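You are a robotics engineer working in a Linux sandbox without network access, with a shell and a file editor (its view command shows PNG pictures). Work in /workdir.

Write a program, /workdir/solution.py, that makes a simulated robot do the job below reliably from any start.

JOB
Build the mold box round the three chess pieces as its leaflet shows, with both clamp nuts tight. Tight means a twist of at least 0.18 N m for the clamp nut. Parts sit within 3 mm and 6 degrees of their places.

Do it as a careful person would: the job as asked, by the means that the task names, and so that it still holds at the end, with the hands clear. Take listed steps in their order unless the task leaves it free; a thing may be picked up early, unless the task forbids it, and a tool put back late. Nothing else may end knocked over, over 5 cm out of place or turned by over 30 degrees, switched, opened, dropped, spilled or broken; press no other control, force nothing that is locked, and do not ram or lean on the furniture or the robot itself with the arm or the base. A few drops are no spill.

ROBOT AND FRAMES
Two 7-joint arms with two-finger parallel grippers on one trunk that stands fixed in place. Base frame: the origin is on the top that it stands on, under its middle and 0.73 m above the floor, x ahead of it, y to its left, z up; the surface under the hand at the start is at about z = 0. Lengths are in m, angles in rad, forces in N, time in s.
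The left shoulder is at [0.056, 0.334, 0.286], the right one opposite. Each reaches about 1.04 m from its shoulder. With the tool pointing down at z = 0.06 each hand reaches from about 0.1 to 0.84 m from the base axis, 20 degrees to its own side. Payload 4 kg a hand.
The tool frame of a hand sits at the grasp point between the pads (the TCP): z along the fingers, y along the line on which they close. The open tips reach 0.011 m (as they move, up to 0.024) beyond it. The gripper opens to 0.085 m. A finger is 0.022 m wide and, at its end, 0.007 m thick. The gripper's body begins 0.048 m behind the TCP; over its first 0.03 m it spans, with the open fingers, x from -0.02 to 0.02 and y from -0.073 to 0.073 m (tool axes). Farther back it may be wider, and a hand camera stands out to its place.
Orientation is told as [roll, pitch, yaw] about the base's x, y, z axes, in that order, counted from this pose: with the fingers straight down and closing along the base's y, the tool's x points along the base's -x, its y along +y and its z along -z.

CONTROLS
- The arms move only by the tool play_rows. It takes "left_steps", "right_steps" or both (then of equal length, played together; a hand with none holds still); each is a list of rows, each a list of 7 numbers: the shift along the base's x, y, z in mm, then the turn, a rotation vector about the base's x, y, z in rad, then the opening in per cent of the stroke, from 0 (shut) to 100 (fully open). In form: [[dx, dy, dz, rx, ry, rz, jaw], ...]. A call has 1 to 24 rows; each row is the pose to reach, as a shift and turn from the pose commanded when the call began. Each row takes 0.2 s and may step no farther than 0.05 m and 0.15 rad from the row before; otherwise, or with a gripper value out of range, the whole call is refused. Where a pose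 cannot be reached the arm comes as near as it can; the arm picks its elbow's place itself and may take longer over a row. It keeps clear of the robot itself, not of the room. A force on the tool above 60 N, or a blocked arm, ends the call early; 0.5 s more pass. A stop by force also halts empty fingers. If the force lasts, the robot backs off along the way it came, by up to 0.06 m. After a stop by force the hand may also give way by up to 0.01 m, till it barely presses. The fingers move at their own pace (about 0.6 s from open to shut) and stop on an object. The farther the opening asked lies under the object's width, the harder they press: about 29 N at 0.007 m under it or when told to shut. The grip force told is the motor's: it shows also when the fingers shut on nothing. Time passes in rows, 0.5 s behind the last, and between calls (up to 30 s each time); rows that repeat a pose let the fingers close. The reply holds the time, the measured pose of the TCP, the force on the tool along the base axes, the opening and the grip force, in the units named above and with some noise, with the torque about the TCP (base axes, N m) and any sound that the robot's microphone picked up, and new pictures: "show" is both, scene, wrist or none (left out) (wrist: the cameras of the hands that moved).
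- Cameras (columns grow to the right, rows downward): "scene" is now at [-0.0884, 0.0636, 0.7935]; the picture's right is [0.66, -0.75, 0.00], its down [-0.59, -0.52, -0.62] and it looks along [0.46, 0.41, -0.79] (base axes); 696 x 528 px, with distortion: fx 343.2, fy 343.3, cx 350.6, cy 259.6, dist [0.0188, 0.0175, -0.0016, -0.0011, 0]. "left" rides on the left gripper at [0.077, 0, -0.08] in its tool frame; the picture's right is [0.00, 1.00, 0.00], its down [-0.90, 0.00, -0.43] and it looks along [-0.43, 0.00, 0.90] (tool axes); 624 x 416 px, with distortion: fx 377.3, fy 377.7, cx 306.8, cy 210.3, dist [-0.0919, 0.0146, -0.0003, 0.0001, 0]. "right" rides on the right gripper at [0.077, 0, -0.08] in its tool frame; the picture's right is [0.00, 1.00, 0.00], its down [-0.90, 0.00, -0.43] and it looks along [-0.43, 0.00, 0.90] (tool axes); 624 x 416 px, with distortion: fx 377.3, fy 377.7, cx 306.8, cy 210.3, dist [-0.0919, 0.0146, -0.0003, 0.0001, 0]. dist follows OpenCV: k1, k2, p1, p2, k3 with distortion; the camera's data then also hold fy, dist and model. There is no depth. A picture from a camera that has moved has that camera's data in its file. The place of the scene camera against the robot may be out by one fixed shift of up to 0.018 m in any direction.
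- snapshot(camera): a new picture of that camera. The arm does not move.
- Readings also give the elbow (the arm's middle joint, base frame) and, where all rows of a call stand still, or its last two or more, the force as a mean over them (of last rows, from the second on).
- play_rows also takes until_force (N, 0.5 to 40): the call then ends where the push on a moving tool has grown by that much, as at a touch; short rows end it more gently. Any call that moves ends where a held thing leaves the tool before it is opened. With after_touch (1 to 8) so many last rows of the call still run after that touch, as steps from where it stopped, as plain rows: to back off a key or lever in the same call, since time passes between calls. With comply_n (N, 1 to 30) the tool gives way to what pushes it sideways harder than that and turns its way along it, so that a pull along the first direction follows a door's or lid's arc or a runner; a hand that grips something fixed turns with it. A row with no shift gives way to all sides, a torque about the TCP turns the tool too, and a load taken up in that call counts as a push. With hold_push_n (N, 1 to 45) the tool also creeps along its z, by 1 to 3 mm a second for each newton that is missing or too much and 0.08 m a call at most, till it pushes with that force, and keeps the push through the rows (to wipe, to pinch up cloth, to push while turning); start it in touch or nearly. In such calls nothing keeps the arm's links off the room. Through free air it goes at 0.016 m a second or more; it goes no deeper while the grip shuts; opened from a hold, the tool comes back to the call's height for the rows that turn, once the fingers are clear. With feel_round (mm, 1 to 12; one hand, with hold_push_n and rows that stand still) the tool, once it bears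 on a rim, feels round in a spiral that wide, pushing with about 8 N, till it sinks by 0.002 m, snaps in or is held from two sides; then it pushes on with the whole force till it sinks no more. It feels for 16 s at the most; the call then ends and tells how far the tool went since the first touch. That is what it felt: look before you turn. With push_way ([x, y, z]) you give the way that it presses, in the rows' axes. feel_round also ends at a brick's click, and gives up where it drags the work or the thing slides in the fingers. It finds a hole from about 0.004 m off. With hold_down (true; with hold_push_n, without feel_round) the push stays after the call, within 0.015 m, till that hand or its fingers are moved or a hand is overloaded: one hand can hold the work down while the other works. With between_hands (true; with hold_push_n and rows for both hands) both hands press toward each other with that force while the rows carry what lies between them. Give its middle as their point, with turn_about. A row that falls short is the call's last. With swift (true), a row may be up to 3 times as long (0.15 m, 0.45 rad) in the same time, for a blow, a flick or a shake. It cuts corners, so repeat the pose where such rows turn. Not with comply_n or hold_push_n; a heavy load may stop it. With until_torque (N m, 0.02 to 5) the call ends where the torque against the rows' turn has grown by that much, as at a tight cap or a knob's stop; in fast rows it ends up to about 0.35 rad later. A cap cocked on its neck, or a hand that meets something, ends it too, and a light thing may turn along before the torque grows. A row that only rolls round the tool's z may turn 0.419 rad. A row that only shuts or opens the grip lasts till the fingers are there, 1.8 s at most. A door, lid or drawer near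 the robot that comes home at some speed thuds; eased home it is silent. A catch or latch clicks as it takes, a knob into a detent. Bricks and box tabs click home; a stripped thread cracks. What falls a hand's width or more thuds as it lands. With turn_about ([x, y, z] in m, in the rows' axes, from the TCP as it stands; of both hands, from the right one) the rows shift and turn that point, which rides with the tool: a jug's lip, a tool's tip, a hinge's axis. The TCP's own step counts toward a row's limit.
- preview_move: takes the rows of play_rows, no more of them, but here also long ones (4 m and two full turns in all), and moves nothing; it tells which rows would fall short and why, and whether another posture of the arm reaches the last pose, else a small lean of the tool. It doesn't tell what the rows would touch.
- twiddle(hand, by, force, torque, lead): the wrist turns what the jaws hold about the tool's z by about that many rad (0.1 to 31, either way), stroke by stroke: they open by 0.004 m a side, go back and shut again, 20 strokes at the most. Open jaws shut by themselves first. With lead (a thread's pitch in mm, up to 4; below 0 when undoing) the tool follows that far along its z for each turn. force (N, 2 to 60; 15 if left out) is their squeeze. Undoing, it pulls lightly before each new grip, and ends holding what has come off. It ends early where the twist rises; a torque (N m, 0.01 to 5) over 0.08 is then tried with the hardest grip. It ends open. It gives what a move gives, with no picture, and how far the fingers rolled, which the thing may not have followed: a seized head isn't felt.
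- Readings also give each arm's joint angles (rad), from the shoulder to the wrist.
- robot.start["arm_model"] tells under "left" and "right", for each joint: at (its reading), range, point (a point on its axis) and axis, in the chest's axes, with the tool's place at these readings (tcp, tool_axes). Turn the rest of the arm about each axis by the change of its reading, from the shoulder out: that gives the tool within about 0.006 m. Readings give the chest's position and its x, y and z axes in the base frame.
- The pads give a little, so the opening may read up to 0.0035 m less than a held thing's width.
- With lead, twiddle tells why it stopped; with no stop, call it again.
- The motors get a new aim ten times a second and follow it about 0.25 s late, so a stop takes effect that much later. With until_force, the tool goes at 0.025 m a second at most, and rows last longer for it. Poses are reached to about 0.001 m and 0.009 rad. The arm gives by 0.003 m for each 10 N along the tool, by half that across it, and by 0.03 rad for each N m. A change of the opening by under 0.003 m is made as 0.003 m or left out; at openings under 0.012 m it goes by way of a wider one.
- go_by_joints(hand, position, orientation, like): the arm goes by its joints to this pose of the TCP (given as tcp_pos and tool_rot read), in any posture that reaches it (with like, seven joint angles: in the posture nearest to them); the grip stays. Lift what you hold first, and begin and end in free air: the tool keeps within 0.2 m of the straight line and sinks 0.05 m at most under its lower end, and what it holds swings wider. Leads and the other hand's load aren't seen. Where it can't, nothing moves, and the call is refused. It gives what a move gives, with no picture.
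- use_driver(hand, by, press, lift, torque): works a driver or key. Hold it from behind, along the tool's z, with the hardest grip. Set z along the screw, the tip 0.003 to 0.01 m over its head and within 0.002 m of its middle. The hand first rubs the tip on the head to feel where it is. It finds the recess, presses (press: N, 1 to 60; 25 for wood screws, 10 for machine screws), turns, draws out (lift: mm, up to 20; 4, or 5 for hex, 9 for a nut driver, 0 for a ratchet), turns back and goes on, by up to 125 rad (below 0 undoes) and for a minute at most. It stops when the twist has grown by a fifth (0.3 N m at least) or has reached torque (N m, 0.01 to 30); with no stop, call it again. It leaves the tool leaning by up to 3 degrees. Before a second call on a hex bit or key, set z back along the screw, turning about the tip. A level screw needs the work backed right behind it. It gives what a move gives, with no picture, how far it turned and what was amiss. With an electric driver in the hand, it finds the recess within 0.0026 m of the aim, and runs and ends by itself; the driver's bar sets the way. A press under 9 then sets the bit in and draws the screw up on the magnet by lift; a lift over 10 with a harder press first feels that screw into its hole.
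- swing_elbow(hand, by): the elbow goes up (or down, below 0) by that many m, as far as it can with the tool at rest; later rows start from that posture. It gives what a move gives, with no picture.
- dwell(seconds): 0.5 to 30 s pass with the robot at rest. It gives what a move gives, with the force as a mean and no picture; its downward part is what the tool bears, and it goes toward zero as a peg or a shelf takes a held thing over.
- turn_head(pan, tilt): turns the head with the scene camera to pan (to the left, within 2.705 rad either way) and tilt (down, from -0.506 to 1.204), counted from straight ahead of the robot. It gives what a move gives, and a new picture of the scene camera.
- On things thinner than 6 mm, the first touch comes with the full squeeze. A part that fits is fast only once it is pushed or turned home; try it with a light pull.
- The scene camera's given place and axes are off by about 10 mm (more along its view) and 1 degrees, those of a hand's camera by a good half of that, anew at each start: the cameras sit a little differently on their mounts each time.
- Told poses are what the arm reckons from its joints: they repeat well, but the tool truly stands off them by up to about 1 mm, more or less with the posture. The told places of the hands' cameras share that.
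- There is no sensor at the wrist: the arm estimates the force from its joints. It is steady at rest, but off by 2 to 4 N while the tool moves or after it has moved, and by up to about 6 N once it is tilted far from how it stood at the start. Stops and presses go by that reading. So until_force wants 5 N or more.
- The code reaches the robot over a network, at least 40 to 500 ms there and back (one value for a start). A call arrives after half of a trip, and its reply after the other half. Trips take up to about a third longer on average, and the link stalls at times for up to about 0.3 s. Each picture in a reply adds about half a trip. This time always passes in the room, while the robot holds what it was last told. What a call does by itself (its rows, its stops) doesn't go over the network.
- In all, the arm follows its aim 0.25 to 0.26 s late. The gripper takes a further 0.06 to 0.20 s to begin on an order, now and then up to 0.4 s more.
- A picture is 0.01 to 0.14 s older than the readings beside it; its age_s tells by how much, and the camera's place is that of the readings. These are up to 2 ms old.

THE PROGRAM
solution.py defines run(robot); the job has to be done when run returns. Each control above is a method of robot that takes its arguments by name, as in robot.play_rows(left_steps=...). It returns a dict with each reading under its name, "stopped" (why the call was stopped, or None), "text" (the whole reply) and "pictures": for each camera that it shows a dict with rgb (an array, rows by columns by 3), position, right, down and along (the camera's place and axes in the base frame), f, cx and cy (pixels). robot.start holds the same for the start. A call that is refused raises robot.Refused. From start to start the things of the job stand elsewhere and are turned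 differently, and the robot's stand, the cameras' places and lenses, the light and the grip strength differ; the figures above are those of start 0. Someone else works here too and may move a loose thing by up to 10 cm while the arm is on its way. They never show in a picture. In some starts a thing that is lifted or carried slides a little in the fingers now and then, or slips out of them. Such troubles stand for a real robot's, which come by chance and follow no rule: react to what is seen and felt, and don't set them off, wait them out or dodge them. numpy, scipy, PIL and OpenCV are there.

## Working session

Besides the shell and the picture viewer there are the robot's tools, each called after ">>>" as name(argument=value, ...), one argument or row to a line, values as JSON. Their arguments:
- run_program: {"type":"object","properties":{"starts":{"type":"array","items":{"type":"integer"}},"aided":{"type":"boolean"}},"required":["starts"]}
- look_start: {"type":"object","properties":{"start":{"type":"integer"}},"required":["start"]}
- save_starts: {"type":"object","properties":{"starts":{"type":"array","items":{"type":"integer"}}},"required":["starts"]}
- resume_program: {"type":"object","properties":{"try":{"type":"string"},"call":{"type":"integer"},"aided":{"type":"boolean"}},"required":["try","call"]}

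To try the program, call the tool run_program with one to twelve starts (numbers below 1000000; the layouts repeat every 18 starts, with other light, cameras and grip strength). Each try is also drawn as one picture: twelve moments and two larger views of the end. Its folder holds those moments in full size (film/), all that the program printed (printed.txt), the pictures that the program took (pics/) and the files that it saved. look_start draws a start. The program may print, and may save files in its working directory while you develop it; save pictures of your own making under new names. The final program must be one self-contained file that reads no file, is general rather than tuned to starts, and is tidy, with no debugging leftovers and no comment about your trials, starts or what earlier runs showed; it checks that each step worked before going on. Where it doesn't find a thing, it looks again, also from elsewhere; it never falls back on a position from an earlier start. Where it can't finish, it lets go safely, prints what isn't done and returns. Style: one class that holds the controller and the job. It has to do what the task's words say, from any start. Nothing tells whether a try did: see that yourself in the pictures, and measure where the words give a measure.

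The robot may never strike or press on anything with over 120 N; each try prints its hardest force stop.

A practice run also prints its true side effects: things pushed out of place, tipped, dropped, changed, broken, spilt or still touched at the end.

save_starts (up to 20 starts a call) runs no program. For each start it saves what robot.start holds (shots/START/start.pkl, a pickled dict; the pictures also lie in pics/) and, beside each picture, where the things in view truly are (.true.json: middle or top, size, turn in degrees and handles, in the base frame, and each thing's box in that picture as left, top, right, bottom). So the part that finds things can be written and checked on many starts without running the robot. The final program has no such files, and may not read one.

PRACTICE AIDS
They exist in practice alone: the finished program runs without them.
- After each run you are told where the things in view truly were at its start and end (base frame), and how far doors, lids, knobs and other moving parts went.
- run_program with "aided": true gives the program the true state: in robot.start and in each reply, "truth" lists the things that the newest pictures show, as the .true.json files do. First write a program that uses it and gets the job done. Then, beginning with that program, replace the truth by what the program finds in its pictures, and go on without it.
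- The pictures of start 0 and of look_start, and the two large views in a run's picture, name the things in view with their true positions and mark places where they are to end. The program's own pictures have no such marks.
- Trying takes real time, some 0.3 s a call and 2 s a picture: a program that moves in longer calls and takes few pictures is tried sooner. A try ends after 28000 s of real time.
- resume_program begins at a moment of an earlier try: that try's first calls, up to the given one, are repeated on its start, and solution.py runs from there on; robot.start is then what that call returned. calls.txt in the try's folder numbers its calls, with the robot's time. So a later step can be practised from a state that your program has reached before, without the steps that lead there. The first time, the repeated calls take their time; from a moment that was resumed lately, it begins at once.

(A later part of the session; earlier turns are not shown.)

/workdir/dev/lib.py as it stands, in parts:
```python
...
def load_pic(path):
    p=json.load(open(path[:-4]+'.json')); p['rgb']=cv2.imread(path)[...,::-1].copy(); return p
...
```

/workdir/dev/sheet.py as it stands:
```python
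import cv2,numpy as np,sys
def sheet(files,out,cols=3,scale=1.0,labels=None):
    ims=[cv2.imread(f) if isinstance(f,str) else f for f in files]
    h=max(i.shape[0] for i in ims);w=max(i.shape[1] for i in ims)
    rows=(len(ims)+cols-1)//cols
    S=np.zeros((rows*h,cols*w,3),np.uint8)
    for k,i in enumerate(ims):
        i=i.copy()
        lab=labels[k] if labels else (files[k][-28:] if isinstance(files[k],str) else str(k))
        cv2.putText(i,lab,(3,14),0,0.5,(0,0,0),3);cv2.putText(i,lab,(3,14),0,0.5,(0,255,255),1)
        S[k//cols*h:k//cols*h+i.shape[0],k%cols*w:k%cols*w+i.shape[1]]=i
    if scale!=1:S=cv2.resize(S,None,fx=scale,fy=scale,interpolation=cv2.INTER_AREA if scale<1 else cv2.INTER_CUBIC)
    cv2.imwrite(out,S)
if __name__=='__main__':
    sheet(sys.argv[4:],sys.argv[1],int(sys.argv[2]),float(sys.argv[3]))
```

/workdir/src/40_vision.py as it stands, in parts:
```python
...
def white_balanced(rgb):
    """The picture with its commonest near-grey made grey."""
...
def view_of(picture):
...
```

View /workdir/v/a.png

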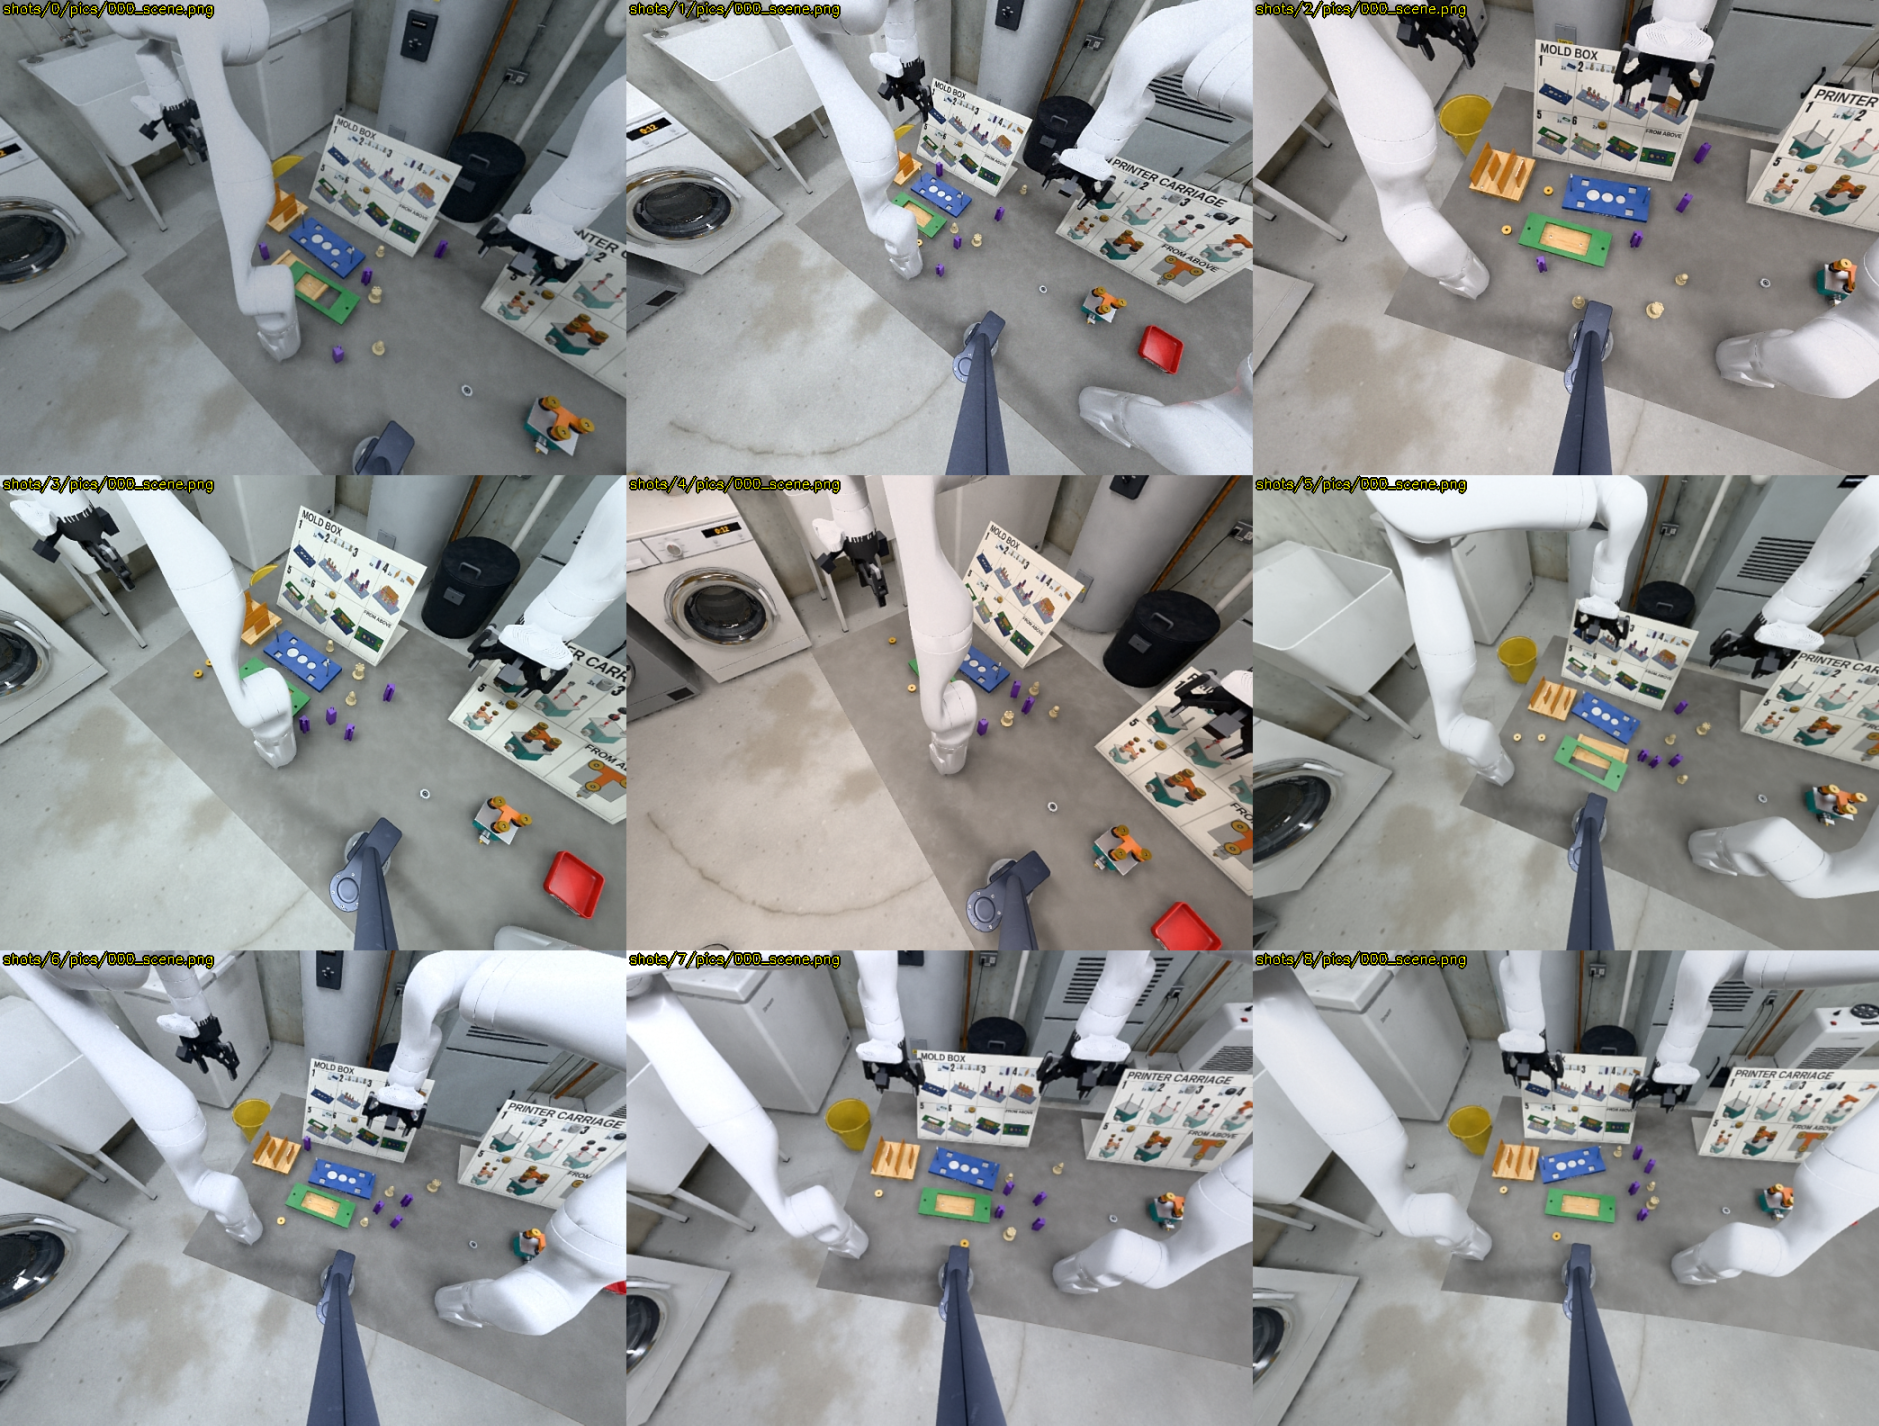

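View /workdir/v/b.png

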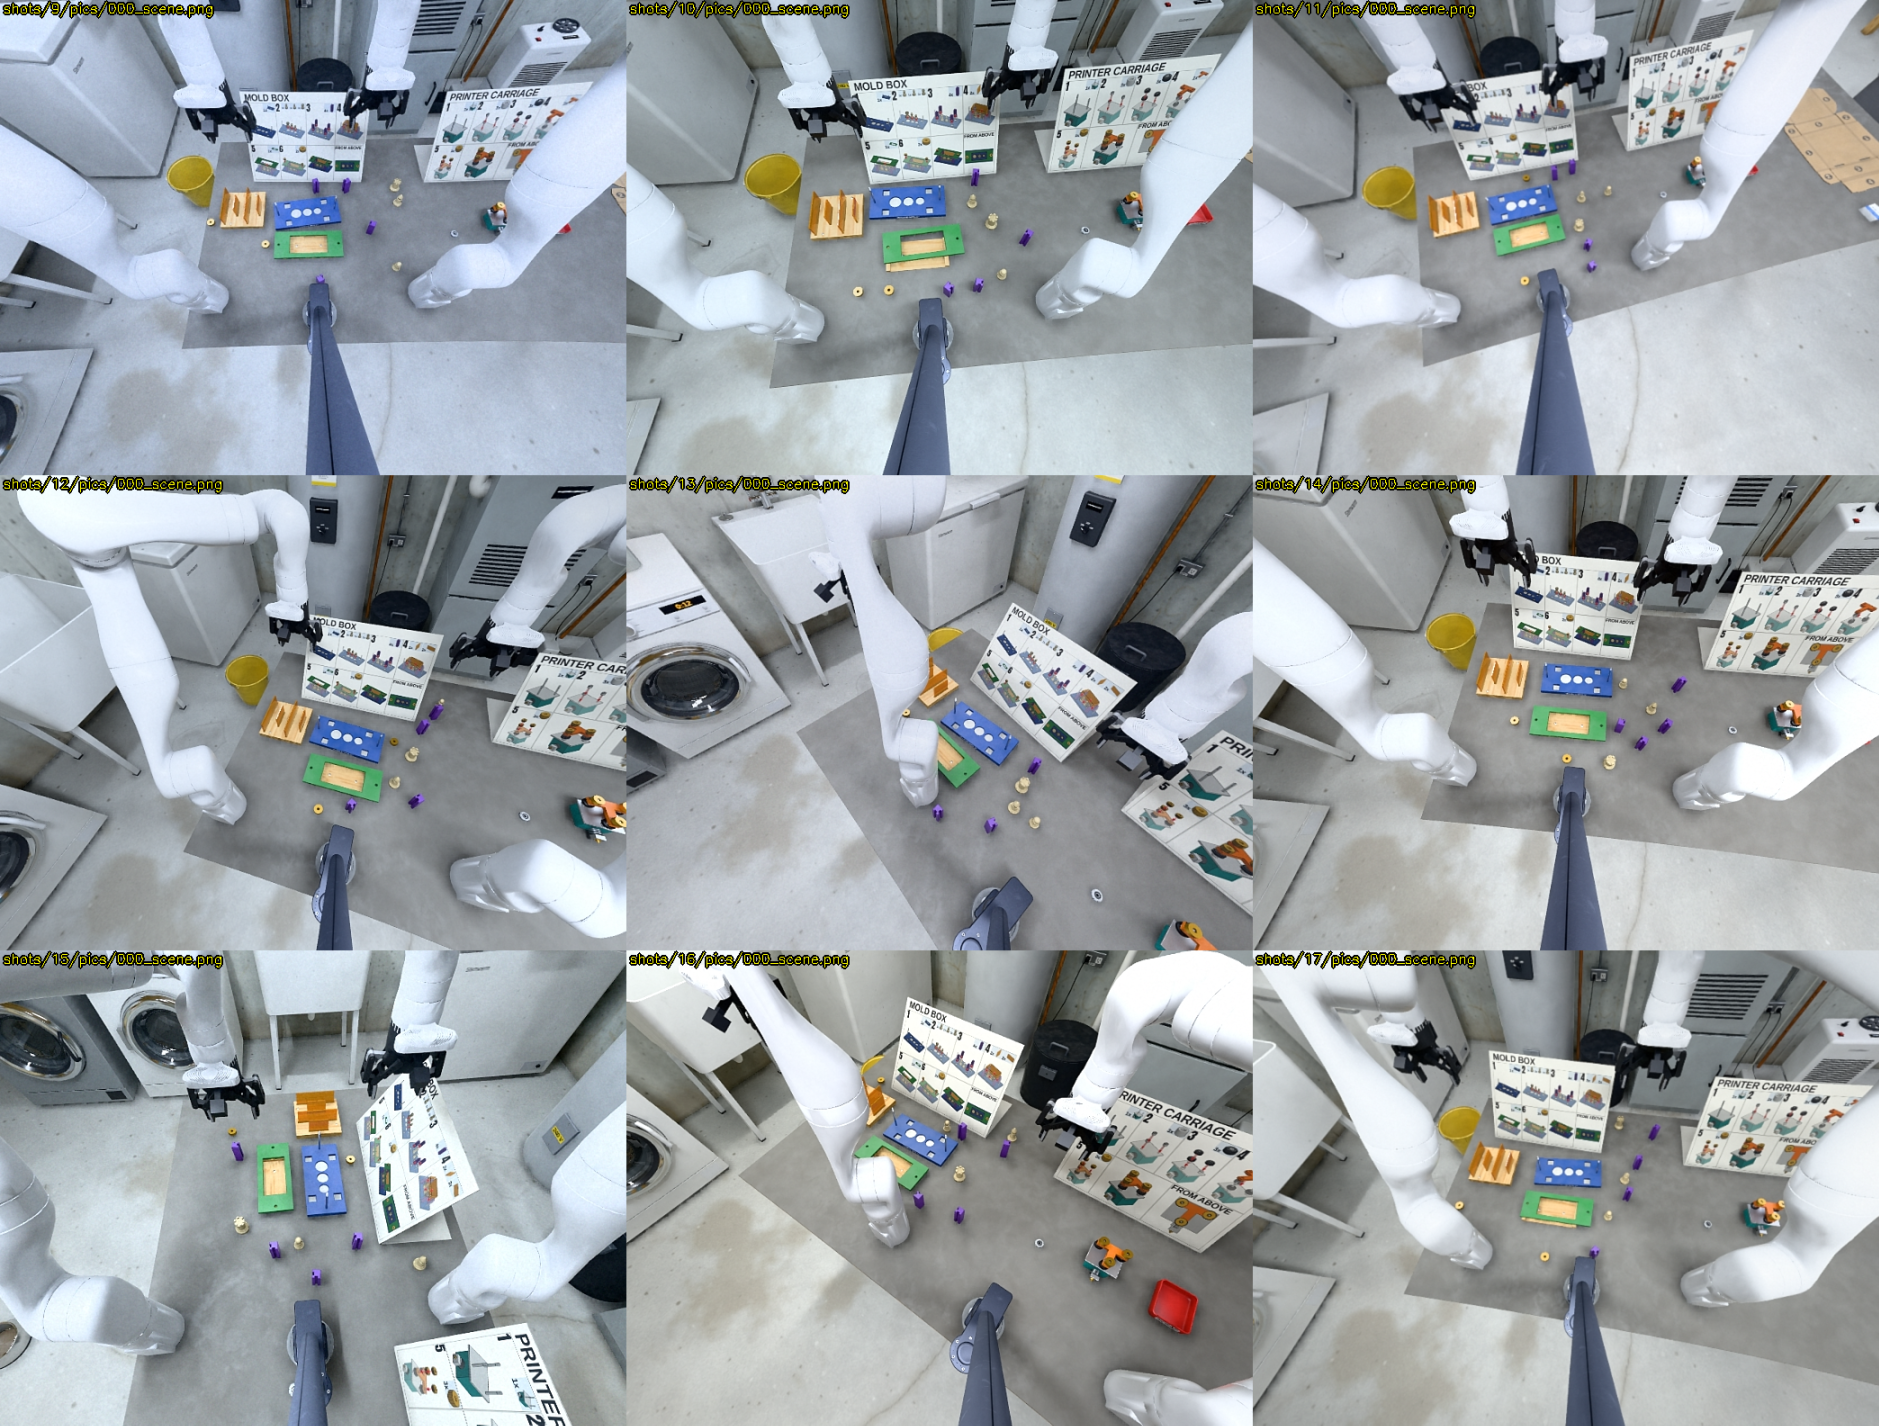

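```bash
cd /workdir/dev && cat > t2.py <<'EOF'
from lib import *
for f in sorted(glob.glob('../runs/004_start7/pics/*left.png'))[:30]:
    p=load_pic(f); rgb=p['rgb'].astype('f4'); w=white_balanced(rgb)
    s=cv2.blur(rgb,(5,5))[::4,::4].reshape(-1,3)
    print(f[-12:], np.round((rgb.mean((0,1))/w.mean((0,1))),3), np.median(s,axis=0), s.mean(0))
EOF
python t2.py
cat > t3.py <<'EOF'
from lib import *
ims=[]
for s in (0,2,4,9,13,15):
  for c in ('scene',):
    v=view_of(load_pic(f'../shots/{s}/pics/000_{c}.png'))
    b=cv2.GaussianBlur(v.rgb,(0,0),1.5)
    warm=((b[...,0]+b[...,1])/2-b[...,2])/(b.max(2)+1)
    g=v.rgb.mean(2)
    hat=cv2.morphologyEx(g,cv2.MORPH_CLOSE,np.ones((7,7)))
    ink=(hat-g)/(hat+10)
    ims.append(np.dstack([np.clip(hat,0,255),np.clip(ink*500,0,255),np.clip(warm*2000+40,0,255)]).astype('u1'))
sheet(ims,'../v/a.png',3,0.8)
EOF
python t3.py
```

```text
000_left.png [1.039 1.    0.977] [118.8  111.96 112.84] [121.9158 116.1236 111.8317]
007_left.png [1.046 1.    0.975] [113.08 109.52 115.32] [110.5696 109.7873 114.6879]
009_left.png [1.043 1.    0.973] [110.24 112.36 118.32] [111.4437 115.2158 115.204 ]
010_left.png [1.046 1.    0.976] [111.88 112.8  115.32] [109.6919 108.0348 108.6827]
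012_left.png [1.044 1.    0.974] [108.02 108.12 109.6 ] [108.0145 107.9025 106.3118]
013_left.png [1.045 1.    0.974] [114.04 108.12 110.32] [117.1181 111.0161 110.7847]
015_left.png [1.044 1.    0.973] [106.2  104.32 115.36] [106.9131 109.5468 123.4497]
017_left.png [1.043 1.    0.971] [ 73.28  93.8  149.4 ] [ 86.2972  98.6392 130.4238]
019_left.png [1.04  1.    0.969] [ 58.28  80.12 118.84] [ 87.1445  96.8055 116.228 ]
021_left.png [1.047 1.    0.969] [104.48 104.8  114.12] [104.3604 107.2428 118.4028]
022_left.png [1.039 1.    0.969] [113.9 109.6 113.6] [114.3682 114.359  121.4816]
025_left.png [1.049 1.    0.976] [107.44 110.32 111.48] [101.5594 103.6083 111.451 ]
026_left.png [1.048 1.    0.975] [ 97.82 100.66 101.92] [ 96.7256  99.9813 102.2732]
028_left.png [1.049 1.    0.969] [76.44 75.24 82.4 ] [85.925  83.7898 84.6839]
030_left.png [1.052 1.    0.97 ] [83.04 79.6  78.12] [76.5645 73.7405 73.1804]
032_left.png [1.051 1.    0.972] [97.12 99.68 91.82] [92.3924 90.5011 89.0496]
034_left.png [1.049 1.    0.971] [88.6  83.86 94.48] [83.1112 81.1137 91.7527]
037_left.png [1.052 1.    0.965] [103.76  98.2   94.04] [95.8718 91.0616 86.754 ]
040_left.png [1.047 1.    0.976] [121.56 118.84 114.76] [111.413  111.7367 104.8209]
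041_left.png [1.045 1.    0.976] [111.84 116.88 117.76] [111.4334 116.5038 114.066 ]
042_left.png [1.046 1.    0.978] [ 89.72 103.46 102.32] [88.5954 95.5566 93.0107]
046_left.png [1.046 1.    0.976] [121.16 120.16 126.16] [111.6369 112.4941 113.8553]
049_left.png [1.046 1.    0.977] [105.44 107.44 114.68] [ 99.1764 101.3437 103.1901]
050_left.png [1.047 1.    0.975] [104.64 107.48 104.78] [101.7907 104.2362  99.492 ]
058_left.png [1.044 1.    0.973] [131.16 126.96 125.44] [128.083  124.1101 117.9544]
```

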